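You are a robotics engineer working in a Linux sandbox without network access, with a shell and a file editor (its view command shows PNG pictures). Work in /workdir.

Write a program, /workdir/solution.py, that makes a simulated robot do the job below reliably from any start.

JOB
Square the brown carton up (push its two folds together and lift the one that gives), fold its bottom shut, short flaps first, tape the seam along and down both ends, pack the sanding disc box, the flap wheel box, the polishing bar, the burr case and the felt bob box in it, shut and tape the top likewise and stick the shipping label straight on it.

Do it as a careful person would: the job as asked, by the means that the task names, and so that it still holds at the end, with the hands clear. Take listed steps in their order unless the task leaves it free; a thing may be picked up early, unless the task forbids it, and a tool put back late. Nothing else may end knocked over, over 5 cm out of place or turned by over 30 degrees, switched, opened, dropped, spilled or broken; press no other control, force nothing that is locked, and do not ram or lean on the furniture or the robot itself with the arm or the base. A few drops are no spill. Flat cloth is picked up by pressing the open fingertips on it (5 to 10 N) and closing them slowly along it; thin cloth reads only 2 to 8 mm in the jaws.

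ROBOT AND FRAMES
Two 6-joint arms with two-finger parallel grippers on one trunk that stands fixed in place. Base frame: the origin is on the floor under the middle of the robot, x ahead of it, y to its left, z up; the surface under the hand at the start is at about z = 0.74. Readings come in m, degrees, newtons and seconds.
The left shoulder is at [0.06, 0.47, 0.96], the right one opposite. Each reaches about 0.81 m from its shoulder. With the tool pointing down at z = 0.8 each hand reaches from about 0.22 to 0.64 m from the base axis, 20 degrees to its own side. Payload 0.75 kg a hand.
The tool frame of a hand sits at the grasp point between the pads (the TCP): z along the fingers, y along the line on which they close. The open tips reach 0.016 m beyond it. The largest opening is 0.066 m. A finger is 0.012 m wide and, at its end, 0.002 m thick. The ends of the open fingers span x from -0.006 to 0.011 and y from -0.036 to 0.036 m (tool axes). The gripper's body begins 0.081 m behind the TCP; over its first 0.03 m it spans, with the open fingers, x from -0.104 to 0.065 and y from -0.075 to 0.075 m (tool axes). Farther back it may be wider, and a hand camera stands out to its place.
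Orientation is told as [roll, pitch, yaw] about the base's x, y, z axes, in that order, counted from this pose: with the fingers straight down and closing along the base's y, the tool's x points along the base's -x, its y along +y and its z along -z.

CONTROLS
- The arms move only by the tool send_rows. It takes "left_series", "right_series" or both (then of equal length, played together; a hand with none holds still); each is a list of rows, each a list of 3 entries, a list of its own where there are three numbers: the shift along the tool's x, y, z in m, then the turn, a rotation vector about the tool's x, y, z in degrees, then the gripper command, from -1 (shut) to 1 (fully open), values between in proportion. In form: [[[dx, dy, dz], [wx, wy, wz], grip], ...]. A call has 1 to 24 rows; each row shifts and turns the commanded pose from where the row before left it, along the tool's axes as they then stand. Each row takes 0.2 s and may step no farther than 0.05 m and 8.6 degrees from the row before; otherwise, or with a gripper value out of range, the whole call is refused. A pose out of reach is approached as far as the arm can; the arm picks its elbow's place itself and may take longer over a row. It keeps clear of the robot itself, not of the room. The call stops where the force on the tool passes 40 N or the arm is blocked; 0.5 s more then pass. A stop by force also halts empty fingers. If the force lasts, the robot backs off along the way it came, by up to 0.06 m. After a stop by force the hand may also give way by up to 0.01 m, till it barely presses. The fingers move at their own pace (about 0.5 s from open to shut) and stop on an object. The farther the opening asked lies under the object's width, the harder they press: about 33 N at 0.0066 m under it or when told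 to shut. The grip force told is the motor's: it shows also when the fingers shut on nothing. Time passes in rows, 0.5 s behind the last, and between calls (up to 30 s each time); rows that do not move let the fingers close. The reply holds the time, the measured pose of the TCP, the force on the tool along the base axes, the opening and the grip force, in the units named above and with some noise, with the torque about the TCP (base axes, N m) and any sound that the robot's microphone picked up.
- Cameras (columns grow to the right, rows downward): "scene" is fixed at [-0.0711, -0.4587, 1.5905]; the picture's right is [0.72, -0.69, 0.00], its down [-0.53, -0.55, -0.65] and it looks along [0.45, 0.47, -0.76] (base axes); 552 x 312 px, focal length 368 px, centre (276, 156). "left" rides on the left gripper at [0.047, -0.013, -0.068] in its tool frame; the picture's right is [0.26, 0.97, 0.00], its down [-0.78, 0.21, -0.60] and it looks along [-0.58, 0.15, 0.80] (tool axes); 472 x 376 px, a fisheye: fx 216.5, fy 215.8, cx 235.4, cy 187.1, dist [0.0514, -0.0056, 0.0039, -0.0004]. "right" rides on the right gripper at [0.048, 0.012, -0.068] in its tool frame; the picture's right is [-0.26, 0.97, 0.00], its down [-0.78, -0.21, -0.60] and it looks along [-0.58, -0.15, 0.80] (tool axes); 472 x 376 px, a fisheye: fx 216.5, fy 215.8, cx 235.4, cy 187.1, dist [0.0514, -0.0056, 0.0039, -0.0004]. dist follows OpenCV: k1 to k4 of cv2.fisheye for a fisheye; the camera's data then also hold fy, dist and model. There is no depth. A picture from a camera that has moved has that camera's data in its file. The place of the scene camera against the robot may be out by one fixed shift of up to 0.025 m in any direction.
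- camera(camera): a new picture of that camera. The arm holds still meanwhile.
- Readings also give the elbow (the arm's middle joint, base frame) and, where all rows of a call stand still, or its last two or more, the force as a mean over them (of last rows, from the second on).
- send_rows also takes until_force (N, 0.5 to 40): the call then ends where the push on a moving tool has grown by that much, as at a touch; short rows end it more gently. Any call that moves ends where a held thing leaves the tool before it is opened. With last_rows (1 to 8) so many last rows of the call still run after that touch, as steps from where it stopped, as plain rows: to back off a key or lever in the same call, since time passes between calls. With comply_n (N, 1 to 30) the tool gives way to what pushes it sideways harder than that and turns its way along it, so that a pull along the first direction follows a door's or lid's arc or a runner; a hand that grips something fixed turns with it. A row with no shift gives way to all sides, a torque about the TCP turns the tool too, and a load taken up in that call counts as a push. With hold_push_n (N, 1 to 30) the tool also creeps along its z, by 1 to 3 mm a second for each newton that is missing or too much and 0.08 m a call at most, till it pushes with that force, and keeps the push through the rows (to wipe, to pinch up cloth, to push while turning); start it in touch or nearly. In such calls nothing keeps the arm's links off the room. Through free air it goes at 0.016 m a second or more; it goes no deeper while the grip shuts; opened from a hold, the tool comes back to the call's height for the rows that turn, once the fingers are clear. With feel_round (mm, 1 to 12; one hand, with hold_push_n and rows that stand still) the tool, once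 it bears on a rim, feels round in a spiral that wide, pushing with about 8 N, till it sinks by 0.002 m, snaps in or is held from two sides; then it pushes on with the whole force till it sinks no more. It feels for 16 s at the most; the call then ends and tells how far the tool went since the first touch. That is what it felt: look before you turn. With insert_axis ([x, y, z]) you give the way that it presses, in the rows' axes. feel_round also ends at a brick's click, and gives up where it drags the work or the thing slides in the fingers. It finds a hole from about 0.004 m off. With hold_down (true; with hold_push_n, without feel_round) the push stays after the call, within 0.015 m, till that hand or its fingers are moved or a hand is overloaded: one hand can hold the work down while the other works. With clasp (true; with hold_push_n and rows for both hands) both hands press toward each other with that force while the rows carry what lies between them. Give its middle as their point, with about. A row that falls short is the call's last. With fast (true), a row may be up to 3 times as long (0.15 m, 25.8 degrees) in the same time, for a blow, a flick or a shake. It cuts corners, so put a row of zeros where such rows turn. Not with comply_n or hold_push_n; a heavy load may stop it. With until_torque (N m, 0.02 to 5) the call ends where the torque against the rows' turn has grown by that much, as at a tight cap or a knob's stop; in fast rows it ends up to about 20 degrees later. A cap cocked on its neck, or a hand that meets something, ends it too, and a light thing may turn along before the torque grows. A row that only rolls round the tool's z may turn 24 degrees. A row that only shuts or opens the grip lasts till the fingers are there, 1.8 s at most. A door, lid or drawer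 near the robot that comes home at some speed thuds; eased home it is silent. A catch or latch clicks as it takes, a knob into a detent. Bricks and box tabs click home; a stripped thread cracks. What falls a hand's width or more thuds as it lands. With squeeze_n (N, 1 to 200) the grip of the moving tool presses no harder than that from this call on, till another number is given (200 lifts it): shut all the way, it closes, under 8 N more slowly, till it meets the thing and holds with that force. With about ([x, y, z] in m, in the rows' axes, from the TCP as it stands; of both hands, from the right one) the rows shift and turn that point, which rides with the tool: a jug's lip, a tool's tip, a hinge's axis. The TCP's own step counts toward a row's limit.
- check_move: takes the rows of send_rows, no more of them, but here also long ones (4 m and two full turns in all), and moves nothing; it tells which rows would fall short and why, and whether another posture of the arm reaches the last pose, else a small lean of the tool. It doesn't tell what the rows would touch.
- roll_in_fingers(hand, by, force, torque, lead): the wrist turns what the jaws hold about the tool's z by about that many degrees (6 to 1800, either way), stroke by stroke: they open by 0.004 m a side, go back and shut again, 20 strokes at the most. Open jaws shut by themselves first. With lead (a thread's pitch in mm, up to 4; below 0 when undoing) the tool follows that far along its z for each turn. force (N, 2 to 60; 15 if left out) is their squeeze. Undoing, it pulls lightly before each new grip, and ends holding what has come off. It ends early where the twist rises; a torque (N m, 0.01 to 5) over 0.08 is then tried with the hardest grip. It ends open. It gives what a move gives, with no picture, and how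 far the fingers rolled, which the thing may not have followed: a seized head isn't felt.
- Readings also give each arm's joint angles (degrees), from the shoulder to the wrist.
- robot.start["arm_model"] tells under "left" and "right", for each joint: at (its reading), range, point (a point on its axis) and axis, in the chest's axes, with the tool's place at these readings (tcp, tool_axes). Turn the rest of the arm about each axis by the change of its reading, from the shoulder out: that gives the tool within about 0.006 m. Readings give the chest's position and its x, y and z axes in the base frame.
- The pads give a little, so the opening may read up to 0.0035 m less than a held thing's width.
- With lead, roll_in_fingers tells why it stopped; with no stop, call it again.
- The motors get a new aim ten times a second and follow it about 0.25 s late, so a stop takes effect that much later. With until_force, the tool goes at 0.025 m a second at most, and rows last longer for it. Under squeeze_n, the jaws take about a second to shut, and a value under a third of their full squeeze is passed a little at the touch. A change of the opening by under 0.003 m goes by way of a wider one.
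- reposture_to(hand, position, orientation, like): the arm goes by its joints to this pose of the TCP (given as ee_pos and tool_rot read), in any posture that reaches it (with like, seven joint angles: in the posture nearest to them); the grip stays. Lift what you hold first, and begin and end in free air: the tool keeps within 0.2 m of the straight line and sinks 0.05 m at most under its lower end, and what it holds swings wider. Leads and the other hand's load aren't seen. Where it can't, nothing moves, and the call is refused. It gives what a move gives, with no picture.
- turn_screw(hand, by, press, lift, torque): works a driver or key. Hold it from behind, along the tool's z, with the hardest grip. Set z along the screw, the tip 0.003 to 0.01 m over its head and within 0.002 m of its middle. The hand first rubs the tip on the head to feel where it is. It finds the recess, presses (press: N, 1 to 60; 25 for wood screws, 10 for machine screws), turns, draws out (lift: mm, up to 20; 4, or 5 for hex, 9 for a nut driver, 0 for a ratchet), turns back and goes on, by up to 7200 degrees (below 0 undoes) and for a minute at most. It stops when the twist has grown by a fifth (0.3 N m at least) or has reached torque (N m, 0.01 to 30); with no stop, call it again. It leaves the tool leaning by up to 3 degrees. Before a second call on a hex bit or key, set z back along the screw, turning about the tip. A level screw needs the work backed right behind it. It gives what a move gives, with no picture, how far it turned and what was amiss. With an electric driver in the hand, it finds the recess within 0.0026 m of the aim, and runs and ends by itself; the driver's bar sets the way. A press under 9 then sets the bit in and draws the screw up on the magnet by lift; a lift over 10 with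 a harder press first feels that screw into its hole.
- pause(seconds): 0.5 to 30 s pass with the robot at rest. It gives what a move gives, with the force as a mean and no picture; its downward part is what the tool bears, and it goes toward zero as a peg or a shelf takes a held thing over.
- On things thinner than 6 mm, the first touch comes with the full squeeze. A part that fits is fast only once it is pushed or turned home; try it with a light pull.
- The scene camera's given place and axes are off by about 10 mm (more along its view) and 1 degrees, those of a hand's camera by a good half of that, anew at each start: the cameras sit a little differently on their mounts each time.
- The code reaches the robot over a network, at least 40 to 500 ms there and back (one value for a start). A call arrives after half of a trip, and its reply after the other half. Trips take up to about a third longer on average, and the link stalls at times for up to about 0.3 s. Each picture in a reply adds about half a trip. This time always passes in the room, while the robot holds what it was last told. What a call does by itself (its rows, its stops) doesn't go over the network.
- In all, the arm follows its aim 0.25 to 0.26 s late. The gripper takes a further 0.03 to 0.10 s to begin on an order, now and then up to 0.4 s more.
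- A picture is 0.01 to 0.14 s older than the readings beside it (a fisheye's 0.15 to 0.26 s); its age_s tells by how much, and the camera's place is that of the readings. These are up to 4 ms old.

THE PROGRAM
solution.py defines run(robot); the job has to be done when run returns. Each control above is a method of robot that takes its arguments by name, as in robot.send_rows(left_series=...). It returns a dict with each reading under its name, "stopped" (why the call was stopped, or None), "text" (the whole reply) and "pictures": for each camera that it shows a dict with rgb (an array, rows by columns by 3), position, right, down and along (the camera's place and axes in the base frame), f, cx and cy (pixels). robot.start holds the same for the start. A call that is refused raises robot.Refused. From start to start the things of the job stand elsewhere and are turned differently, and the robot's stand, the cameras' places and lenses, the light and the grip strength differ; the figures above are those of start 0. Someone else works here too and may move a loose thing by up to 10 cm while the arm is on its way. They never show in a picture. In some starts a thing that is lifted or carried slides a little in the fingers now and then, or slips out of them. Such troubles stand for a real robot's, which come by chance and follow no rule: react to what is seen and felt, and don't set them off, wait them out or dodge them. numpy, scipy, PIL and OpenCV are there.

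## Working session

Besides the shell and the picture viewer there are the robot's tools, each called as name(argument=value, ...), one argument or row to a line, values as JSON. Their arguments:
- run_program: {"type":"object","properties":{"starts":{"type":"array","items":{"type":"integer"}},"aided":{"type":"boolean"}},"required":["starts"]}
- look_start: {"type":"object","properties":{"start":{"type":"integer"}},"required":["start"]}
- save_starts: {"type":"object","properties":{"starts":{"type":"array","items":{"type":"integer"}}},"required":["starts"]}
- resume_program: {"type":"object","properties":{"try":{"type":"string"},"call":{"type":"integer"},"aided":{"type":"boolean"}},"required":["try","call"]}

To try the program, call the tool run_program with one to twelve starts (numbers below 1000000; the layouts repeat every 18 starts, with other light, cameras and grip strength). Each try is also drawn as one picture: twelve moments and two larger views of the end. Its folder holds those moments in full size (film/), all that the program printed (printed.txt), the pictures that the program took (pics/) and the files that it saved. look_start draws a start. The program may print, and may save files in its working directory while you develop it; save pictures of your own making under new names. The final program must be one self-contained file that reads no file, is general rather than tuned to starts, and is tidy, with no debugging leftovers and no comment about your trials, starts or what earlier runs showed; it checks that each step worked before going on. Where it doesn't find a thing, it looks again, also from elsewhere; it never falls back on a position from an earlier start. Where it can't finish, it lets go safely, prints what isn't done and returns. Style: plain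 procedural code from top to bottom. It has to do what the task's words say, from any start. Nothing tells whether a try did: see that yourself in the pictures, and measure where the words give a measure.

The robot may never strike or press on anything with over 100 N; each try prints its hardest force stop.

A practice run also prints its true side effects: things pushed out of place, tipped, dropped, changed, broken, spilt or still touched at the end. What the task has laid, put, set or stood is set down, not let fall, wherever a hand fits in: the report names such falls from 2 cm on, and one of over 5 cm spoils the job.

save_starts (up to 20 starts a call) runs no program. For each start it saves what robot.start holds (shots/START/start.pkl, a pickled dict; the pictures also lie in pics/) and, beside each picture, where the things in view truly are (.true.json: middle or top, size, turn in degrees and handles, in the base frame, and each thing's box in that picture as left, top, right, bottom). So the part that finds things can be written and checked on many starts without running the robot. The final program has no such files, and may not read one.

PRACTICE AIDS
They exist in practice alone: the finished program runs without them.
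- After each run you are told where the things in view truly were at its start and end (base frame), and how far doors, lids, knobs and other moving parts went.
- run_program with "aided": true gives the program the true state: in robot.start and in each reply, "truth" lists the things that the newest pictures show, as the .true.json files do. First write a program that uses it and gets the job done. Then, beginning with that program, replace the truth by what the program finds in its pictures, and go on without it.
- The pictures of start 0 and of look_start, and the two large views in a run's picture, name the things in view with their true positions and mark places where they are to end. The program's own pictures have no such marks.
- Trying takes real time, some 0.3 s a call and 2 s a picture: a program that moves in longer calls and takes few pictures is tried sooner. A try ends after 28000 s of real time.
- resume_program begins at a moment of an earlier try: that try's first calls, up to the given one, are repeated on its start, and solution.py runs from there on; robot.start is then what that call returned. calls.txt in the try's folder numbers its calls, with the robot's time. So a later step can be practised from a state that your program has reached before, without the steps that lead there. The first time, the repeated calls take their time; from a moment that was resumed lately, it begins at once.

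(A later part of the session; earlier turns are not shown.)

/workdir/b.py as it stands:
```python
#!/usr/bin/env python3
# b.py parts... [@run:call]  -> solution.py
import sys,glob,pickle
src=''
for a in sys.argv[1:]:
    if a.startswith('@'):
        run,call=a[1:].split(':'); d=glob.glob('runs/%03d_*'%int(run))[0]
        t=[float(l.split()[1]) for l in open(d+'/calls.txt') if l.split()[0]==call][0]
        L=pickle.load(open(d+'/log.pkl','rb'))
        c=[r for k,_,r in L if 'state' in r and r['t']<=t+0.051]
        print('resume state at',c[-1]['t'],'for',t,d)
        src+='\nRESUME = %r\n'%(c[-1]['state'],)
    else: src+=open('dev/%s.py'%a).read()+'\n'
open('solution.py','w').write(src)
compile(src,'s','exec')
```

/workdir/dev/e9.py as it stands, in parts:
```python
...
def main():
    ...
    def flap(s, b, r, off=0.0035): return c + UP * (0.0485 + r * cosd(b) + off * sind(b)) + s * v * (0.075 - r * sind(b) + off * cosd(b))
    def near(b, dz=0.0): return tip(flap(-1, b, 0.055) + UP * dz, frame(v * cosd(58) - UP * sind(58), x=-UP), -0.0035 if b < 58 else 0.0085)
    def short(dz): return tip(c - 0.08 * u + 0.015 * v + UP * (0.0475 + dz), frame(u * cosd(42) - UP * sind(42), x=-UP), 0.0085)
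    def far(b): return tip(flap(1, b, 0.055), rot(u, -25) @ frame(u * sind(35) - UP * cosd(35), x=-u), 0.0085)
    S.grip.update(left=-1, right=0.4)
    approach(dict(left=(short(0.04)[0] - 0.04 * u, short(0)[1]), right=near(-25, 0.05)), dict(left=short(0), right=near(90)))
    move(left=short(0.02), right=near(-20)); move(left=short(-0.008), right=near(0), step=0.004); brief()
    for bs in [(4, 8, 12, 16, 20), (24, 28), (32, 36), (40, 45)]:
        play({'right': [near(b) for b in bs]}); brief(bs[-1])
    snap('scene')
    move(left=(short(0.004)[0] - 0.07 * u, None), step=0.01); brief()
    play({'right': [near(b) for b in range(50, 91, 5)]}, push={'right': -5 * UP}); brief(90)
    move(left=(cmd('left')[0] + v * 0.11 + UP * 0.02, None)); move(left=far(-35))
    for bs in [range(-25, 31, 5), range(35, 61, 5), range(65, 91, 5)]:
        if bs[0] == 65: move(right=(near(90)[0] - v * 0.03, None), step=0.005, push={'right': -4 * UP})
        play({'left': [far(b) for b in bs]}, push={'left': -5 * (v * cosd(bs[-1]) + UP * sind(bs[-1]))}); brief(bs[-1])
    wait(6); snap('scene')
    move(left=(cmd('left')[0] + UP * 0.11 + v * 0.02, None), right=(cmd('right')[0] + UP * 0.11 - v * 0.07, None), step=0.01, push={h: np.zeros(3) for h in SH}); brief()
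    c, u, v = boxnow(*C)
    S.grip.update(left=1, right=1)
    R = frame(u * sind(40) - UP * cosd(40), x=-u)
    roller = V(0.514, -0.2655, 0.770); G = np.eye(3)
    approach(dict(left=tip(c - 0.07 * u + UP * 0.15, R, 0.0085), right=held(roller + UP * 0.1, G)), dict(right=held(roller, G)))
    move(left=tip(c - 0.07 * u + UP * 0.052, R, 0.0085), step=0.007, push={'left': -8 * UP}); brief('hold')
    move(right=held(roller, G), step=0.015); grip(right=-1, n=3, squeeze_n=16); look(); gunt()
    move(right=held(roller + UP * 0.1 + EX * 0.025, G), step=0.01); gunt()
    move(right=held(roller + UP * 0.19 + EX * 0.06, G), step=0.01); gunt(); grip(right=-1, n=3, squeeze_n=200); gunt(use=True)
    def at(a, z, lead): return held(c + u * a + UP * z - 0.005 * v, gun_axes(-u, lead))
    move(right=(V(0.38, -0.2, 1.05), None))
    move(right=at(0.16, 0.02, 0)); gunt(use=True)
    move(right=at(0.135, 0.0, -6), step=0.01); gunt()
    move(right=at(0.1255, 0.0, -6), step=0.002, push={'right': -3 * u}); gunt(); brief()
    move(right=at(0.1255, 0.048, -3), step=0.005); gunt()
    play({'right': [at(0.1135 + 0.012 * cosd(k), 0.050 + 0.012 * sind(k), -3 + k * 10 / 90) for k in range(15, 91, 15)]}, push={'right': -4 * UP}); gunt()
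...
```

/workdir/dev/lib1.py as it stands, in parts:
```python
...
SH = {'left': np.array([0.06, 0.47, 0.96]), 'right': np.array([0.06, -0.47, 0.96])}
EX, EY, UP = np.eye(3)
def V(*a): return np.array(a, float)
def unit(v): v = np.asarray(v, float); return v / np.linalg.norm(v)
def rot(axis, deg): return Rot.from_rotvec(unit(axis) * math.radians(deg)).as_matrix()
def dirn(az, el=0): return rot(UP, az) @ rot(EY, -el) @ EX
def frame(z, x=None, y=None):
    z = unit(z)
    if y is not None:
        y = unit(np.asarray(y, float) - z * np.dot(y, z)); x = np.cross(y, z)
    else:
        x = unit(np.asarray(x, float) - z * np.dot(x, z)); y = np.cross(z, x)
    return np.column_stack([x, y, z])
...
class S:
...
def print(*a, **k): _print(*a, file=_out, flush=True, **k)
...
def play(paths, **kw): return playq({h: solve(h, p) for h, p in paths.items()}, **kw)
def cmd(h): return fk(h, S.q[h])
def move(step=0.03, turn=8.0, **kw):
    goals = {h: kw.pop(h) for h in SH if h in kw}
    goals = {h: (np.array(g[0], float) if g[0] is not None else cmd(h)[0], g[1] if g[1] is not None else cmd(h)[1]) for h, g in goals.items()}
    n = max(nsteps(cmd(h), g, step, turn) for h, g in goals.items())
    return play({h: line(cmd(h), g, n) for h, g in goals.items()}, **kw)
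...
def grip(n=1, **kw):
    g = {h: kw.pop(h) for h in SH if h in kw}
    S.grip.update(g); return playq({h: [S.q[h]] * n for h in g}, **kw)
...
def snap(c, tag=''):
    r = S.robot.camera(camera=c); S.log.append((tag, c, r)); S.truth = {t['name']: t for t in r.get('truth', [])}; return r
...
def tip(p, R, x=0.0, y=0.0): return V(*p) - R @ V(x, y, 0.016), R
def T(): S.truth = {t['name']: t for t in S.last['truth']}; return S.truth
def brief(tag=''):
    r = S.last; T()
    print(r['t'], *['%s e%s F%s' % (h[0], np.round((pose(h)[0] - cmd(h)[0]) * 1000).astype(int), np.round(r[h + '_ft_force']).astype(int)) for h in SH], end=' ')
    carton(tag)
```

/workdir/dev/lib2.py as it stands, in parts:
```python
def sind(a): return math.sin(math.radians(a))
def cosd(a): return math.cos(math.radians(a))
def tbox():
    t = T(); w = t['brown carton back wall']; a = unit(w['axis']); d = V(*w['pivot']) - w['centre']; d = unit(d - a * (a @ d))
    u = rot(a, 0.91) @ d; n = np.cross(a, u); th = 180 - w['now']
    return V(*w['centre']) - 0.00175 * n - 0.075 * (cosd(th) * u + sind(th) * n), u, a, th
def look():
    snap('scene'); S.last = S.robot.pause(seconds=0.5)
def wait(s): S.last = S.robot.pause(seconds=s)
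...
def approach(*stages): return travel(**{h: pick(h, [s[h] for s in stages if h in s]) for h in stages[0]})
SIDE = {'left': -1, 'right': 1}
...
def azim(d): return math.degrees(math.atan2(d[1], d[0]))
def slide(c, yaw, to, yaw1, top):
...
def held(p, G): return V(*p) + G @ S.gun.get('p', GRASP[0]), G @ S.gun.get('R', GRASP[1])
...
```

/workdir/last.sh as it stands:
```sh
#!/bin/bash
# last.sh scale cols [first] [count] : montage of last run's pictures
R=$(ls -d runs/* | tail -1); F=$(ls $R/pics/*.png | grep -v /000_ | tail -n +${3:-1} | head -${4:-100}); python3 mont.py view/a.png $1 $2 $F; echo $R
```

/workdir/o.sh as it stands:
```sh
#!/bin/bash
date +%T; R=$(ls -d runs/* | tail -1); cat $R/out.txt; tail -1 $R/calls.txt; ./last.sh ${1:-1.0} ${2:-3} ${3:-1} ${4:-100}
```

View /workdir/view/a.png

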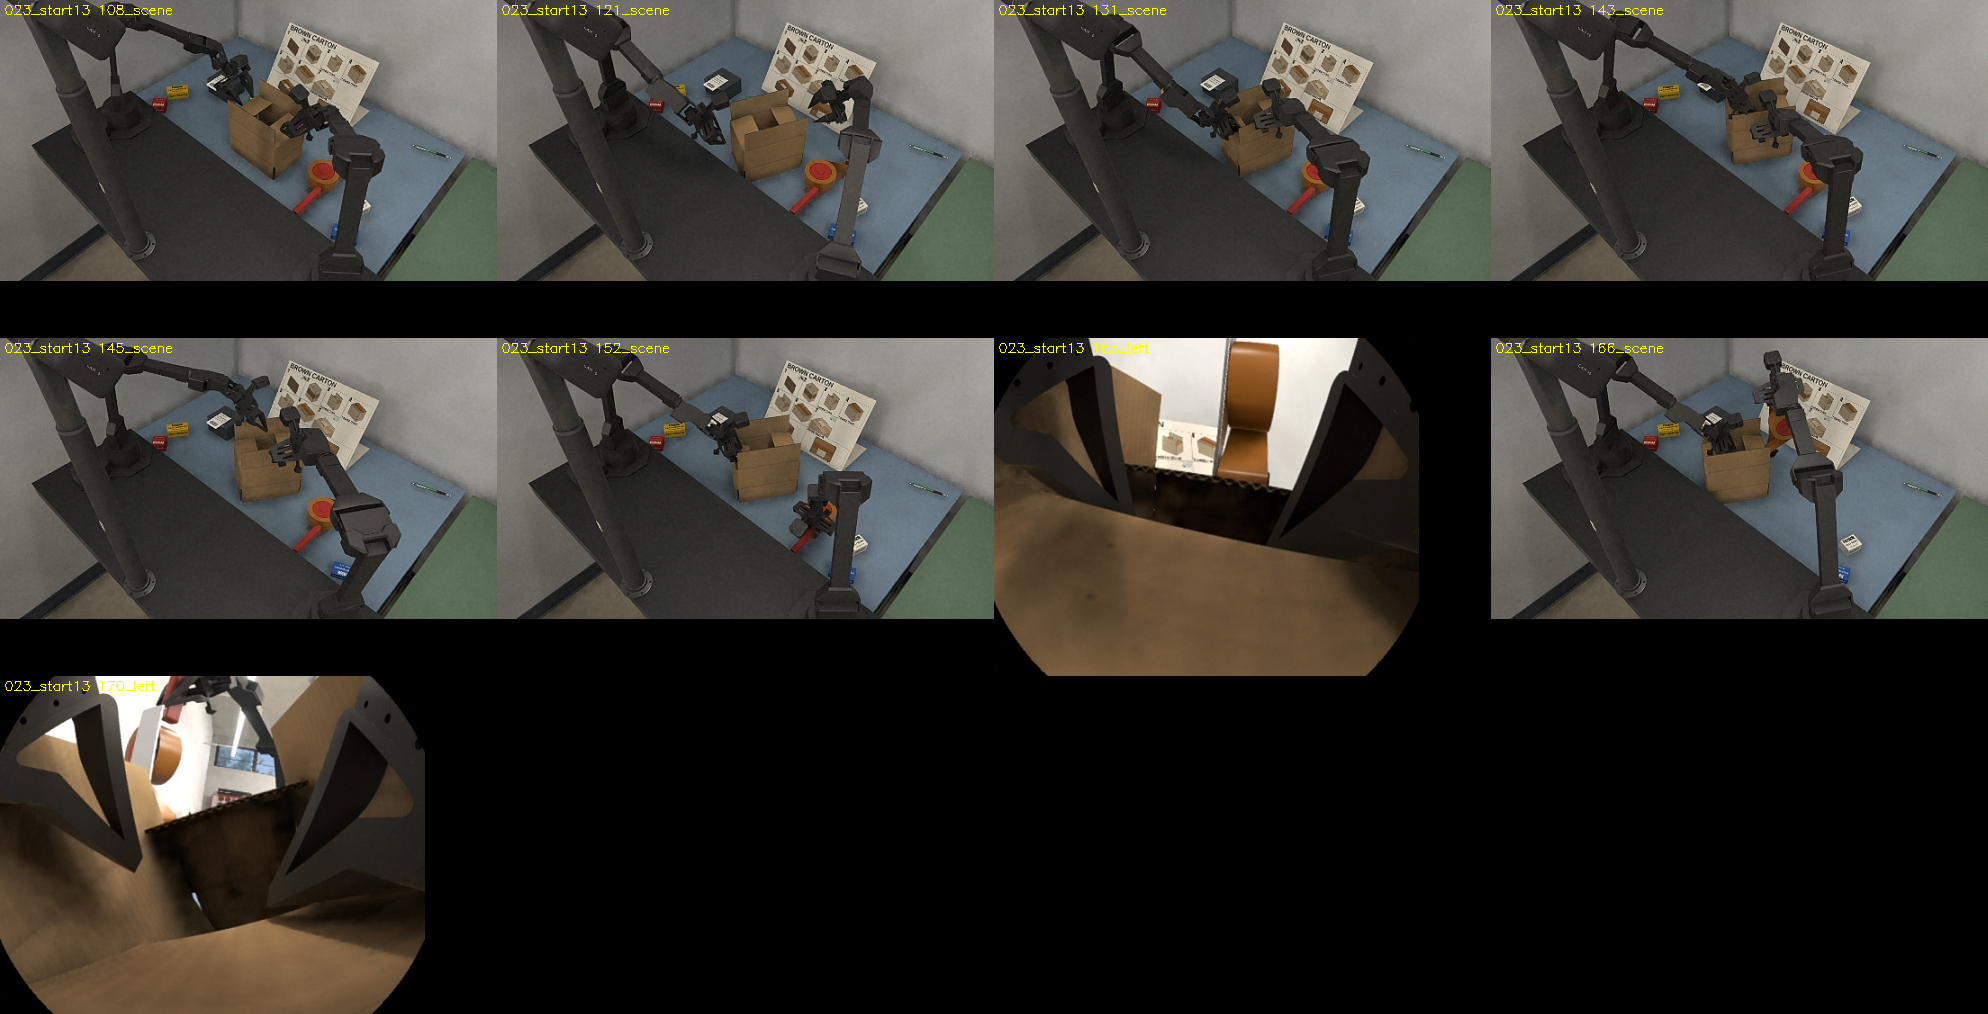

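```bash
cd /workdir && python3 - <<'EOF'
s=open('dev/e9.py').read()
a=s.index("    def near(b"); b=s.index("    for bs in [range(-25, 31, 5)")
s=s[:a]+'''    def near(b, dz=0.0, a=-0.055): return tip(flap(-1, b, 0.055) + UP * dz + a * u, frame(v * cosd(58) - UP * sind(58), x=-UP), -0.0035 if b < 58 else 0.0085)
    def short(back, out=0.0): return tip(c - (0.075 + back) * u + (0.0775 + out) * v + UP * (0.038 + back), frame(u * cosd(42) - UP * sind(42), x=-UP), 0.0085, 0.0165)
    def far(b): return tip(flap(1, b, 0.055) - 0.04 * u, rot(u, -25) @ frame(u * sind(35) - UP * cosd(35), x=-u), 0.0085)
    S.grip.update(left=0, right=0.4)
    approach(dict(left=short(0.055, 0.014), right=near(-25, 0.05)), dict(left=short(0), right=near(90)))
    move(left=short(0.02, 0.012), right=near(-20), step=0.015); move(left=short(0), right=near(-3), step=0.005); brief()
    for bs in [(4, 8, 12, 16, 20), (24, 28), (32, 36), (40, 45)]:
        play({'right': [near(b) for b in bs]}); brief(bs[-1])
    snap('scene'); snap('left')
    play({'right': [near(b) for b in range(50, 91, 5)]}, push={'right': -5 * UP}); brief(90)
    if 'MOCK' not in globals() and T()['brown carton front bottom flap']['now'] < 80: return
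    move(left=short(0.07, 0.014), step=0.01); brief(); wait(4)
    move(right=near(90, 0.06), step=0.01, push={'right': 0 * UP}); brief(); move(right=near(90, 0.06, 0.04)); move(right=near(90, 0, 0.04), step=0.007, push={'right': -10 * UP}); brief()
    S.grip['left'] = -1
    move(left=(cmd('left')[0] + v * 0.05, None)); move(left=far(-35))
'''+s[b:]
s=s.replace("move(right=(near(90)[0] - v * 0.03, None), step=0.005, push={'right': -4 * UP})","snap('scene')")
s=s.replace("brief('hold')\n","brief('hold')\n    if 'MOCK' not in globals() and T()['brown carton back bottom flap']['now'] < 80: return\n")
open('dev/e9.py','w').write(s)
EOF
./b.py lib1 lib2 e9 @17:79; ./dry.py 17:79 | cut -c1-200 | grep -v ' l e'; python3 -c "
import numpy as np
z=np.array([.74,0,-.67]);x=np.array([-.67,0,-.74]);print(np.cross(z,x))"
```

```text
resume state at 182.5 for 183.8 runs/017_start13
pick left [-22.   3. 120. 123. -55. -72.] [-29.   7. 117. -42.  47.  94.] [-80.   7. 113. -49.  10. -83.] [-29.  17. 125.  50.  47.  98.]
pick right [  33.    8.  112. -125.  -47.   89.] [ 46.   5. 122.  29.  15. -77.] [  33.    5.   61.   29.    8. -138.] [ 50.  48. 122.  57.  77. -77.]
travel 2 1 0
[ 0.345 -0.008  0.864] -28.0 89.5
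pick left [-85.   7. 115.  43.  45. -78.] [-78.  -5. 127.  62.  39. -87.] [-78.  -5. 121.  62.  32. -98.] [-72.   9. 127.  74.  39. -87.]
pick right [  29.   51.   43.   39.   90. -131.] [ 66.  -4. 107.  -6.  46.   7.] [66. -4. 97. -6. 35.  7.] [ 66.  18. 107.  -6.  46.   7.]
travel 2 15 0
[ 0.345 -0.008  0.864] -28.0 89.5
pick left [-57.   2. 102.  -1.  34. -32.] [-75.   9.  94.  37.  53. -58.] [-75.   9.  94.  37.  53. -58.] [-75.   9.  94.  37.  53. -58.]
pick right [ 51.   1.  98.   5.  52. -13.] [  43.   11.  115.   -3.   55. -135.] [  43.   11.  115.   -3.   38. -135.] [  43.   25.  119.   -3.   55. -135.]
travel 2 1 0
pick left [-82.   6. 110.  46.  47. -75.] [-37.  -4. 139. -66.  37. 113.] [-37.  -4. 139. -66.  37. 113.] [-37.  -4. 139. -66.  37. 113.]
 time 140.2
[0.     0.9965 0.    ]
```

resume_program(
  try="017_start13",
  call=79,
  aided=true,
)

```text
start 13: the program ran to its end; ended at 224 s after 23 calls; force stops 1, the hardest at 41 N; side effects: to carton back is still touched; to carton left bottom is still touched; to carton back bottom is still touched; to carton front bottom is still touched; picture: runs/024_start13/film.png
truly, at the start (base frame, m): brown carton middle [0.345, 0.15, 0.742], turned -90.0 degrees; sanding disc box middle [0.244, 0.519, 0.759], turned 133.0 degrees; brown carton inside top [0.303, 0.15, 0.818], turned -90.0 degrees; flap wheel box middle [0.354, 0.532, 0.758], turned -36.0 degrees; polishing bar middle [0.556, 0.234, 0.753], turned 130.0 degrees; burr case middle [0.271, -0.387, 0.751], turned 114.0 degrees; felt bob box middle [0.384, -0.366, 0.757], turned -19.0 degrees; shipping label middle [0.473, 0.395, 0.815], turned -90.0 degrees; brown carton back wall middle [0.345, 0.0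, 0.751], turned to 178.0 degrees (shut 90.0, open 0.0); brown carton back top flap middle [0.431, 0.0, 0.751], turned to 0.0 degrees (shut 90.0, open 0.0); brown carton back bottom flap middle [0.259, 0.0, 0.751], turned to 0.0 degrees (shut 90.0, open 0.0); brown carton front top flap middle [0.431, 0.15, 0.742], turned to 0.0 degrees (shut 90.0, open 0.0); brown carton left wall middle [0.345, 0.185, 0.748], turned to 2.0 degrees (shut 90.0, open 0.0); brown carton front bottom flap middle [0.259, 0.15, 0.742], turned to 0.0 degrees (shut 90.0, open 0.0); brown carton left top flap middle [0.428, 0.185, 0.748], turned to 0.0 degrees (shut 90.0, open 0.0); red tape gun middle [0.363, -0.215, 0.769], turned 0.0 degrees
truly, at the end (base frame, m): brown carton middle [0.329, -0.054, 0.864], turned -26.0 degrees; sanding disc box middle [0.244, 0.519, 0.759], turned 133.0 degrees; flap wheel box middle [0.354, 0.532, 0.758], turned -36.0 degrees; polishing bar middle [0.556, 0.234, 0.753], turned 130.0 degrees; burr case middle [0.271, -0.387, 0.751], turned 114.0 degrees; felt bob box middle [0.384, -0.366, 0.757], turned -19.0 degrees; shipping label middle [0.473, 0.395, 0.815], turned -90.0 degrees; brown carton front bottom flap middle [0.341, -0.031, 0.941], turned to 38.6 degrees (shut 90.0, open 0.0); brown carton left bottom flap middle [0.299, 0.046, 0.895], turned to 107.4 degrees (shut 90.0, open 0.0); brown carton left wall middle [0.266, 0.063, 0.862], turned to 87.3 degrees (shut 90.0, open 0.0); brown carton back bottom flap middle [0.405, 0.084, 0.946], turned to -1.6 degrees (shut 90.0, open 0.0); brown carton back wall middle [0.404, 0.08, 0.86], turned to 92.7 degrees (shut 90.0, open 0.0); brown carton left top flap middle [0.265, 0.062, 0.779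], turned to -0.7 degrees (shut 90.0, open 0.0); brown carton right bottom flap middle [0.434, -0.017, 0.911], turned to 82.4 degrees (shut 90.0, open 0.0); brown carton front top flap middle [0.328, -0.057, 0.778], turned to -1.3 degrees (shut 90.0, open 0.0); brown carton right wall middle [0.467, -0.037, 0.862], turned to 87.2 degrees (shut 90.0, open 0.0)
truly, parts that move: brown carton back wall turns from 90 (shut) to 0 (open) degrees: 178 at the start, 90.5 to 178 on the way, 92.7 at the end; brown carton back top flap turns from 90 (shut) to 0 (open) degrees: 0 at the start, 0 to 0 on the way, 0 at the end; brown carton back bottom flap turns from 90 (shut) to 0 (open) degrees: 0 at the start, -1.6 to 0 on the way, -1.6 at the end; brown carton front top flap turns from 90 (shut) to 0 (open) degrees: 0 at the start, -1.3 to 1.1 on the way, -1.3 at the end; brown carton left wall turns from 90 (shut) to 0 (open) degrees: 2 at the start, 2 to 89.5 on the way, 87.3 at the end; brown carton front bottom flap turns from 90 (shut) to 0 (open) degrees: 0 at the start, -0.6 to 38.7 on the way, 38.6 at the end; brown carton left top flap turns from 90 (shut) to 0 (open) degrees: 0 at the start, -0.7 to 0 on the way, -0.7 at the end; brown carton left bottom flap turns from 90 (shut) to 0 (open) degrees: 81.3 at the start, 81.2 to 107.5 on the way, 107.4 at the end
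```

```bash
cd /workdir && ./o.sh 0.9 4 4 | cut -c1-170
```

```text
23:46:05
205.0 l e[ 1  2 -9] F[ 1 -1 -3] r e[ 1 -1 -3] F[-10  -5  -1] slid lbf=81 lw=87 rbf=81 rw=87 [([0.309, -0.072, 0.864], -26.0, 90)]
[ 0.3457 -0.0046  0.864 ] -25.655051177077993 87.4
215.0 l e[ 3  1 -2] F[-1  4  3] r e[-1 -1 -1] F[-2 -4 -1]  lbf=107 lw=87 rbf=80 rw=87 [([0.314, -0.078, 0.864], -26.0, 90)]
216.8 l e[ 6  2 -2] F[-1  9  4] r e[ 0 -2 -1] F[ -4 -10   2] 20 fbf=12 lbf=108 lw=87 rbf=80 rw=87 [([0.316, -0.073, 0.87], -26.0, 92)]
218.0 l e[ 7  3 -2] F[0 8 4] r e[ 0 -3 -1] F[ -4 -10   2] 28 fbf=18 lbf=108 lw=87 rbf=80 rw=87 [([0.317, -0.072, 0.869], -26.0, 92)]
219.2 l e[ 7  4 -2] F[0 8 5] r e[ 0 -3  0] F[ -5 -10   2] 36 fbf=27 lbf=108 lw=87 rbf=80 rw=87 [([0.317, -0.072, 0.869], -26.0, 92)]
220.4 l e[ 8  5 -2] F[-1 11  4] r e[-1 -4  1] F[ -6 -13   6] 45 fbf=32 lbf=108 lw=87 rbf=81 rw=87 [([0.318, -0.069, 0.867], -26.0, 91)]
   >> 223.8 ['stopped in row 9 (right hand): the force on the tool passed its limit at 41 N (the readings are from after the stop); the commanded pose is now the measured
223.8 l e[0 0 0] F[0 3 2] r e[0 0 0] F[-2 -4  6] 90 bbf=-2 fbf=39 lbf=107 lw=87 rbf=82 [([0.329, -0.054, 0.864], -26.0, 92)]
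102 223.8 s send_rows
runs/024_start13
```

View /workdir/view/a.png

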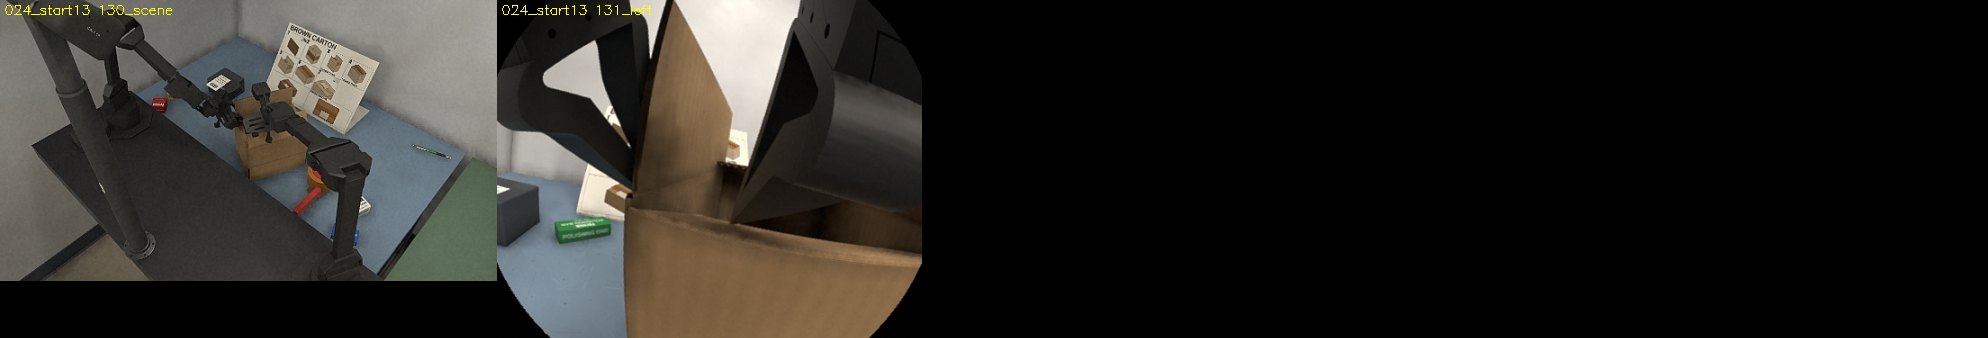

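```bash
cd /workdir
cat > dev/e12.py <<'EOF'
def boxnow(c0=None, yaw=None):
    look(); c, u, a, th = tbox()
    if 'MOCK' in globals() and yaw: c, u = c0, dirn(yaw)
    u = unit(u * [1, 1, 0]); print(c, azim(u), th); return c, u, np.cross(UP, u)
def fails(name, least): return 'MOCK' not in globals() and T()['brown carton ' + name]['now'] < least
def long_flaps(c, u, v):
    def flap(s, b, r, off=0.0025): return c + UP * (0.0485 + r * cosd(b) + off * sind(b)) + s * v * (0.075 - r * sind(b) + off * cosd(b))
    def along(s, el, roll): return rot(u, -roll) @ frame(-s * u * cosd(el) - UP * sind(el), x=-UP)
    def near(b, up=0.0):
        p = flap(-1, b, 0.035 + b / 9000) + 0.07 * u; roll = math.degrees(math.asin((p[2] - c[2] - 0.040) / 0.066))
        return tip(p + UP * up, along(1, 50, roll), 0.0085, 0.033)
    def held_down(roll, y): return tip(flap(-1, 90, 0.045) + 0.07 * u, along(1, 50, roll), 0.0085, y)
    def short(back, out=0.0): return tip(c - (0.075 + back) * u + (0.0785 + out) * v + UP * (0.038 + back), along(-1, 42, 0), 0.0085, 0.0165)
    def far(b): return tip(flap(1, b, 0.05) - 0.06 * u, along(-1, 50, 25 - b / 6), 0.0085)
    S.grip.update(left=0, right=1)
    approach(dict(left=short(0.055, 0.014), right=(near(-12, 0.05)[0] + 0.055 * u, near(-12)[1])), dict(left=short(0), right=near(0)), dict(right=near(90)))
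    move(left=short(0.02, 0.012), right=near(-12, 0.02), step=0.015); move(left=short(0), right=near(-3), step=0.005); brief(); snap('right')
    for bs in [(4, 8, 12, 16, 20), (24, 28, 32), (36, 40, 45)]:
        play({'right': [near(b) for b in bs]}); brief(bs[-1])
    snap('scene')
    play({'right': [near(b) for b in range(50, 91, 5)]}, push={'right': -6 * UP}); brief(90)
    if fails('front bottom flap', 80): raise RuntimeError('jam')
    move(left=short(0.06, 0.014), right=held_down(-12, 0.033), step=0.012); brief()
    S.grip.update(left=-1, right=-1)
    move(right=held_down(-12, 0), step=0.011, push={'right': -9 * UP}); brief()
    move(left=(cmd('left')[0] + v * 0.04, None)); move(left=far(-25))
    for bs in [range(-20, 31, 5), range(35, 61, 5), range(65, 91, 5)]:
        play({'left': [far(b) for b in bs]}, push={'left': -5 * (v * cosd(bs[-1]) + UP * sind(bs[-1]))}); brief(bs[-1])
    wait(8); snap('scene')
    move(**{h: (cmd(h)[0] + UP * 0.07 - s * v * 0.03, None) for h, s in SIDE.items()}, step=0.01, push={h: np.zeros(3) for h in SH}); brief()
def main():
    c, u, v = boxnow(); C = V(0.345, -0.008, c[2]), -28
    move(**{h: (cmd(h)[0] + s * u * 0.07 + UP * 0.01, None) for h, s in SIDE.items()})
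    long_flaps(c, u, v)
    c, u, v = boxnow()
    slide(c, azim(u), *C, 0.11)
    c, u, v = boxnow(*C)
EOF
sed -n '/S.grip.update(left=1, right=1)/,$p' dev/e9.py >> dev/e12.py
./b.py lib1 lib2 e12 @17:79; ./dry.py 17:79 | cut -c1-200 | grep -v ' l e'
```

```text
resume state at 182.5 for 183.8 runs/017_start13
[0.3633 0.0302 0.864 ] -91.17256527973089 89.5
pick left [-22.   3. 120. 123. -55. -72.] [-23.  16. 100. -53.  57. 101.] [-30.  16. 100. -59.  47. 101.] [-23.  22. 101. -53.  57. 105.]
pick right [  33.    8.  112. -125.  -47.   89.] [ 36.  18.  95.  52.  77. -54.] [ 36.  18.  87.  42.  51. -66.] [ 43.  30.  95.  55.  77. -54.]
travel 0 0 0
[0.3633 0.0302 0.864 ] -91.17256527973089 89.5
pick left [-33.  22.  81. -40.  66.  72.] [-29.   7. 117. -42.  47.  94.] [-80.   7. 113. -49.  10. -83.] [-29.  17. 125.  50.  47.  98.]
pick right [ 57.   5. 104.  20.  34. -49.] [ 46.   5. 122.  29.  15. -77.] [  33.    5.   61.   29.    8. -138.] [ 50.  48. 122.  57.  77. -77.]
travel 2 31 0
[ 0.345 -0.008  0.864] -28.0 89.5
pick left [-85.   7. 115.  43.  45. -78.] [-75.   9.  94.  37.  53. -58.] [-75.   9.  94.  37.  53. -58.] [-75.   9.  94.  37.  53. -58.]
pick right [  29.   51.   43.   39.   90. -131.] [  43.   11.  115.   -3.   55. -135.] [  43.   11.  115.   -3.   38. -135.] [  43.   25.  119.   -3.   55. -135.]
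travel 2 41 0
pick left [-82.   6. 110.  46.  47. -75.] [-37.  -4. 139. -66.  37. 113.] [-37.  -4. 139. -66.  37. 113.] [-37.  -4. 139. -66.  37. 113.]
 time 132.6
```

resume_program(
  try="017_start13",
  call=79,
  aided=true,
)

```text
start 13: the program ran to its end; ended at 207 s after 13 calls; force stops 0; side effects: to carton back is still touched; to carton left bottom is still touched; to carton right bottom is still touched; to carton front bottom is still touched; picture: runs/025_start13/film.png
truly, at the start (base frame, m): brown carton middle [0.345, 0.15, 0.742], turned -90.0 degrees; sanding disc box middle [0.244, 0.519, 0.759], turned 133.0 degrees; brown carton inside top [0.303, 0.15, 0.818], turned -90.0 degrees; flap wheel box middle [0.354, 0.532, 0.758], turned -36.0 degrees; polishing bar middle [0.556, 0.234, 0.753], turned 130.0 degrees; burr case middle [0.271, -0.387, 0.751], turned 114.0 degrees; felt bob box middle [0.384, -0.366, 0.757], turned -19.0 degrees; shipping label middle [0.473, 0.395, 0.815], turned -90.0 degrees; brown carton back wall middle [0.345, 0.0, 0.751], turned to 178.0 degrees (shut 90.0, open 0.0); brown carton back top flap middle [0.431, 0.0, 0.751], turned to 0.0 degrees (shut 90.0, open 0.0); brown carton back bottom flap middle [0.259, 0.0, 0.751], turned to 0.0 degrees (shut 90.0, open 0.0); brown carton front top flap middle [0.431, 0.15, 0.742], turned to 0.0 degrees (shut 90.0, open 0.0); brown carton left wall middle [0.345, 0.185, 0.748], turned to 2.0 degrees (shut 90.0, open 0.0); brown carton front bottom flap middle [0.259, 0.15, 0.742], turned to 0.0 degrees (shut 90.0, open 0.0); brown carton left top flap middle [0.428, 0.185, 0.748], turned to 0.0 degrees (shut 90.0, open 0.0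); red tape gun middle [0.363, -0.215, 0.769], turned 0.0 degrees
truly, at the end (base frame, m): brown carton middle [0.294, 0.037, 0.864], turned -88.0 degrees; sanding disc box middle [0.244, 0.519, 0.759], turned 133.0 degrees; brown carton inside top [0.371, 0.04, 0.906], turned -88.0 degrees; flap wheel box middle [0.354, 0.532, 0.758], turned -36.0 degrees; burr case middle [0.271, -0.387, 0.751], turned 114.0 degrees; felt bob box middle [0.384, -0.366, 0.757], turned -19.0 degrees; shipping label middle [0.473, 0.395, 0.815], turned -90.0 degrees; brown carton right bottom flap middle [0.375, -0.037, 0.91], turned to 87.8 degrees (shut 90.0, open 0.0); brown carton left bottom flap middle [0.366, 0.112, 0.897], turned to 107.3 degrees (shut 90.0, open 0.0); brown carton right wall middle [0.375, -0.075, 0.864], turned to 87.4 degrees (shut 90.0, open 0.0); brown carton front bottom flap middle [0.329, 0.038, 0.926], turned to 68.0 degrees (shut 90.0, open 0.0); brown carton back bottom flap middle [0.448, 0.037, 0.95], turned to -0.2 degrees (shut 90.0, open 0.0); brown carton left wall middle [0.366, 0.148, 0.864], turned to 87.4 degrees (shut 90.0, open 0.0); brown carton back wall middle [0.448, 0.037, 0.864], turned to 92.6 degrees (shut 90.0, open 0.0); brown carton left top flap middle [0.366, 0.148, 0.782], turned to -0.0 degrees (shut 90.0, open 0.0); brown carton right top flap middle [0.375, -0.075, 0.781], turned to 0.0 degrees (shut 90.0, open 0.0)
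truly, parts that move: brown carton back wall turns from 90 (shut) to 0 (open) degrees: 178 at the start, 90.5 to 178 on the way, 92.6 at the end; brown carton back top flap turns from 90 (shut) to 0 (open) degrees: 0 at the start, -0.6 to 1.1 on the way, 1 at the end; brown carton back bottom flap turns from 90 (shut) to 0 (open) degrees: 0 at the start, -1.2 to 0 on the way, -0.2 at the end; brown carton front top flap turns from 90 (shut) to 0 (open) degrees: 0 at the start, 0 to 0 on the way, 0 at the end; brown carton left wall turns from 90 (shut) to 0 (open) degrees: 2 at the start, 2 to 89.5 on the way, 87.4 at the end; brown carton front bottom flap turns from 90 (shut) to 0 (open) degrees: 0 at the start, -0.6 to 68 on the way, 68 at the end; brown carton left top flap turns from 90 (shut) to 0 (open) degrees: 0 at the start, 0 to 0 on the way, -0 at the end; brown carton left bottom flap turns from 90 (shut) to 0 (open) degrees: 81.3 at the start, 81.3 to 107.3 on the way, 107.3 at the end
```

```bash
cd /workdir && ./o.sh 0.9 4 2 | cut -c1-170
```

```text
23:48:57
[0.3633 0.0302 0.864 ] -91.17256527973089 89.5
198.5 l e[6 2 2] F[ 7 -1  7] r e[-3  3  7] F[-7 -4  7]  fbf=8 lbf=101 lw=87 rbf=87 rw=87 [([0.293, 0.041, 0.864], -91.0, 90)]
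200.8 l e[7 4 0] F[6 2 6] r e[-7  4  7] F[-9 -4  7] 20 fbf=12 lbf=104 lw=87 rbf=88 rw=87 [([0.297, 0.039, 0.864], -89.0, 90)]
202.2 l e[8 4 0] F[6 2 7] r e[-9  4  8] F[-10  -6   8] 32 fbf=15 lbf=104 lw=87 rbf=88 rw=87 [([0.297, 0.039, 0.864], -88.0, 90)]
203.7 l e[8 4 0] F[5 1 6] r e[-6  4  7] F[-3  0  4] 45 fbf=21 lbf=105 lw=87 rbf=88 rw=87 [([0.297, 0.038, 0.864], -88.0, 90)]
206.8 l e[ 5  2 -2] F[2 1 4] r e[-7  2  7] F[ 3  6 12] 90 fbf=68 lbf=107 lw=87 rbf=88 rw=87 [([0.294, 0.037, 0.864], -88.0, 90)]
Traceback (most recent call last):
  File "solution.py", line 137, in run
    try: main()
         ~~~~^^
  File "solution.py", line 310, in main
    long_flaps(c, u, v)
    ~~~~~~~~~~^^^^^^^^^
  File "solution.py", line 298, in long_flaps
    if fails('front bottom flap', 80): raise RuntimeError('jam')
                                       ^^^^^^^^^^^^^^^^^^^^^^^^^
RuntimeError: jam

92 206.8 s send_rows
runs/025_start13
```

View /workdir/view/a.png

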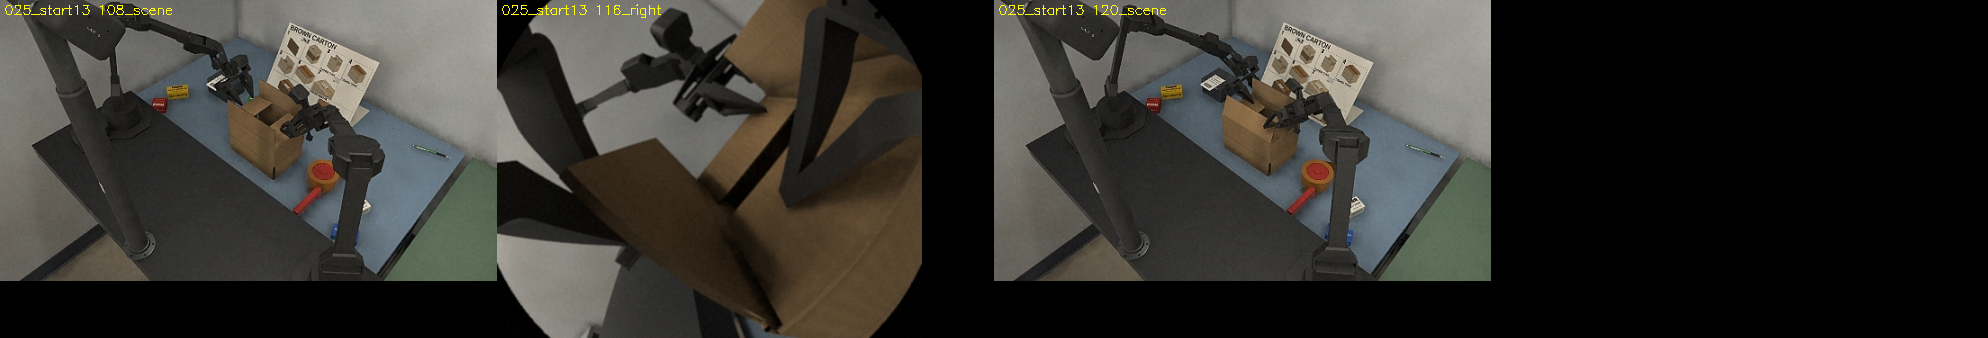

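```bash
cd /workdir && grep -v '^ *>>' runs/017_start13/out.txt | tail -14 | cut -c1-150; echo; head -22 runs/018_start13/out.txt | cut -c1-170; sed -n '/^def main/,$p' runs/018_start13/solution.py | head -24
```

```text
112.9 l e[2 1 0] F[-3  6  4] r e[3 0 4] F[ 0 -7  6] down lw=92 rw=92 [([0.289, 0.03, 0.864], -91.0, 90)]
116.1 l e[-1  1 -6] F[ 5 -3 -3] r e[-1  0 -3] F[ 5  3 -3] free lw=92 rw=92 [([0.289, 0.03, 0.864], -91.0, 90)]
(array([0.3653, 0.0319, 0.864 ]), array([-0.0114, -0.9999,  0.    ]), array([0., 0., 1.]), 92.3)
124.0 l e[ 3  5 -6] F[-4 10  0] r e[ 4 -5 -2] F[ -4 -10   1] 45 lbf=39 lw=90 rbf=44 rw=90 [([0.293, 0.028, 0.864], -90.0, 90)]
126.6 l e[ 1  2 -1] F[1 2 6] r e[ 2 -3  2] F[2 0 6] 90 lbf=91 lw=90 rbf=85 rw=90 [([0.291, 0.026, 0.864], -90.0, 90)]
128.0 l e[1 0 4] F[ 1  4 11] r e[ 0 -1  3] F[ 3 -2 10] 105 lbf=100 lw=91 rbf=98 rw=91 [([0.291, 0.026, 0.864], -90.0, 90)]
129.4 l e[ 4 -4 16] F[ 1  3 27] r e[ 3  2 14] F[ 4 -1 23] 120 lbf=100 lw=91 rbf=99 rw=91 [([0.291, 0.026, 0.864], -90.0, 90)]
130.8 l e[ 2 -3  4] F[ 1 -4  5] r e[ 1  8 23] F[ 3  5 26] 135 bbf=-5 fbf=8 lbf=132 lw=90 rbf=101 rw=90 [([0.281, 0.026, 0.863], -90.0, 90)]
134.5 l e[ 0 -1 -6] F[ 5 -2 -1] r e[-1 -1 -3] F[ 5  3 -2] 40 lbf=73 lw=90 rbf=57 rw=90 [([0.286, 0.029, 0.864], -91.0, 90)]
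136.2 l e[ 0  0 -5] F[ 4 -3  0] r e[-1 -2 -2] F[4 4 0]  lbf=73 lw=90 rbf=57 rw=90 [([0.286, 0.029, 0.864], -91.0, 90)]
140.7 l e[-1 -3  0] F[ 2 -5  8] r e[-2  1  1] F[1 3 4] 135 lbf=134 lw=90 rbf=128 rw=90 [([0.286, 0.03, 0.864], -91.0, 90)]
154.5 l e[ 1  1 -5] F[ 5 -4 -1] r e[-1 -1 -2] F[ 5  4 -1] 40 lbf=81 lw=90 rbf=79 rw=90 [([0.286, 0.031, 0.864], -91.0, 90)]
158.9 l e[ 0 -3  1] F[ 2 -4  8] r e[-2  1  1] F[0 2 4] 135 lbf=134 lw=90 rbf=128 rw=90 [([0.286, 0.03, 0.864], -91.0, 90)]
182.5 l e[ 3  1 -6] F[ 6 -3 -1] r e[-2 -2 -1] F[ 5  5 -1] 40 lbf=81 lw=90 rbf=81 rw=90 [([0.286, 0.032, 0.864], -91.0, 90)]

205.2 l e[ 0  1 -4] F[ 3 -4  0] r e[ 0  1 -5] F[ 1  1 -3] slid lbf=81 lw=89 rbf=81 rw=89 [([0.335, -0.031, 0.864], -45.0, 90)]
[0.3899 0.0226 0.864 ] -45.19881212775993 89.3
travel 2 -0.019 [0.02 0.02 0.02 0.02]
216.5 l e[  7   7 -11] F[ 8 -1  0] r e[-2  0  0] F[-6 -7  2] 15 bbf=7 fbf=9 lbf=81 lw=88 rbf=81 rw=88 [([0.336, -0.028, 0.864], -45.0, 90)]
217.9 l e[15 14 -8] F[10  6  4] r e[ 0 -2  3] F[ -9 -12   5] 30 bbf=14 btf=2 fbf=19 lbf=82 lw=90 rbf=81 rw=90 [([0.34, -0.028, 0.864], -46.0, 90)]
219.9 l e[45 39  5] F[12 22 12] r e[-1 -3  9] F[-15 -23  10] 60 bbf=19 btf=16 fbf=22 ftf=-3 lbf=82 lw=90 rbf=82 rw=90 [([0.356, -0.013, 0.864], -46.0, 91)]
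223.2 l e[16  9  6] F[ 7  5 10] r e[-1  0  4] F[-5 -7  5] 92 bbf=78 fbf=83 ftf=13 lbf=89 lw=89 rbf=89 rw=89 [([0.334, -0.034, 0.862], -44.0, 89)]
237.4 l e[ 1  2 -7] F[-5  3  0] r e[-2 -1  0] F[ 2  5 -1] -10 bbf=51 fbf=48 ftf=2 lbf=87 lw=90 rbf=87 rw=90 [([0.333, -0.037, 0.864], -44.0, 90)]
239.1 l e[ 1  2 -6] F[-4  2 -1] r e[-2 -1  0] F[ 3  5 -2]  bbf=51 fbf=48 ftf=2 lbf=87 lw=90 rbf=87 rw=90 [([0.333, -0.037, 0.864], -44.0, 90)]
[0.3857 0.0198 0.864 ] -44.089999999999996 90.1
travel 1 -0.006 [0.02 0.02 0.02 0.02]
250.0 l e[ 0  2 -3] F[-4  5 20] r e[-2 -2 -3] F[0 0 1] hold bbf=90 fbf=90 lbf=90 lw=90 rbf=90 [([0.334, -0.036, 0.864], -44.0, 90)]
   >> 253.2 ["right hand out of reach, approached as far as the arm can: row 7 (row 7: the arm would meet the robot's body; short by 0.013 m and 0.0 degrees)"]
 gun off [ 0.     0.001 -0.012] 0.0218 [0.15, -0.01, -0.01]
 gun off [-0.     0.001 -0.025] 0.0219 [0.03, 0.24, 0.05]
 r t 259.1 p [ 0.3132 -0.2315  0.8267] e [2.2 0.5 9.7] r [ 0.1 -0.1 -0.1] F [0.7, 0.4, -7.8] w 0.0219 23.8 q [  53   10  130  -33   33 -101]
 gun off [-0.011  0.001 -0.045] 0.0218 [0.02, 0.17, 0.03]
 gun off [-0.011  0.001 -0.045] 0.0218 [0.01, 0.12, 0.1]
def main():
    look(); c, u, a, th = tbox()
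    move(**{h: (cmd(h)[0] + s * u * 0.07 + UP * 0.01, None) for h, s in SIDE.items()})
    slide(c, azim(u), V(0.39, 0.02, c[2]), -45, 0.124)
    look(); c, u, a, th = tbox()
    if 'MOCK' in globals(): c, u = V(0.39, 0.02, c[2]), dirn(-45)
    u = unit(u * [1, 1, 0]); v = np.cross(UP, u); print(c, azim(u), th)
    def hands(b, r=0.05, off=0.0035):
        P = {s: c + UP * (0.0485 + r * cosd(b) + off * sind(b)) + s * v * (0.075 - r * sind(b) + off * cosd(b)) for s in (1, -1)}
        el = 30 + max(b, 0) * 0.17
        return dict(right=tip(P[-1], frame(v * cosd(el) - UP * sind(el), x=-UP), -0.0035 if b < el else 0.0085),
                    left=tip(P[1], rot(u, -25) @ frame(u * sind(35) - UP * cosd(35), x=-u), 0.0085))
    S.grip["left"] = -1; approach({h: (p + UP * 0.05 - SIDE[h] * v * 0.02, R) for h, (p, R) in hands(-35).items()}, hands(0), hands(90)); move(**hands(-35))
    def go(*bs):
        path = [hands(b) for b in bs]
        play({h: [p[h] for p in path] for h in SH}); brief(bs[-1])
    go(*range(-30, 16, 5)); go(20, 25, 30); go(*range(35, 61, 5)); snap('scene'); go(*range(65, 93, 3)); snap('scene'); wait(10)
    go(*range(80, -11, -10)); look(); brief()
    c, u, a, th = tbox()
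    if 'MOCK' in globals(): c, u = V(0.39, 0.02, c[2]), dirn(-45)
    u = unit(u * [1, 1, 0]); v = np.cross(UP, u); print(c, azim(u), th)
    S.grip.update(left=1, right=1)
    R = frame(u * sind(40) - UP * cosd(40), x=-u)
    roller = V(0.506, -0.2655, 0.770); G = np.eye(3)
```

```bash
cd /workdir && python3 - <<'EOF'
s=open('dev/e12.py').read()
a=s.index("    def near(b"); b=s.index("    def held_down")
s=s[:a]+'''    def near(b, up=0.0):
        p = flap(-1, b, 0.045) + 0.07 * u; roll = math.degrees(math.asin((p[2] - c[2] - 0.0385) / 0.066))
        if b < 42:
            roll = np.interp(b, [0, 25, 42], [46, 49, 43]); p = flap(-1, b, 0.075) + 0.07 * u - 0.03 * (v * sind(roll) + UP * cosd(roll))
        return tip(p + UP * up, along(1, 50, roll), 0.0085, 0.033)
'''+s[b:]
s=s.replace("right=(near(-12, 0.05)[0] + 0.055 * u, near(-12)[1]))","right=(near(-7)[0] - 0.08 * near(-7)[1][:, 2], near(-7)[1]))")
s=s.replace("right=near(-12, 0.02), step=0.015); move(left=short(0), right=near(-3), step=0.005)","right=near(-7), step=0.015); move(left=short(0), right=near(-1), step=0.005)")
s=s.replace("        play({'right': [near(b) for b in bs]}); brief(bs[-1])","        play({'right': [near(b) for b in bs]}, push={'right': 4 * v - 5 * UP}); brief(bs[-1])")
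s=s.replace("c - (0.075 + back) * u + (0.0785 + out) * v + UP * (0.038 + back), along(-1, 42, 0)","c - (0.068 + back) * u + (0.0785 + out) * v + UP * (0.040 + back), along(-1, 42, 0)")
open('dev/e12.py','w').write(s)
EOF
./b.py lib1 lib2 e12 @17:79; ./dry.py 17:79 | cut -c1-200 | grep -v ' l e' | tail -3
```

```text
resume state at 182.5 for 183.8 runs/017_start13
travel 2 41 0
pick left [-82.   6. 110.  46.  47. -75.] [-37.  -4. 139. -66.  37. 113.] [-37.  -4. 139. -66.  37. 113.] [-37.  -4. 139. -66.  37. 113.]
 time 133.2
```

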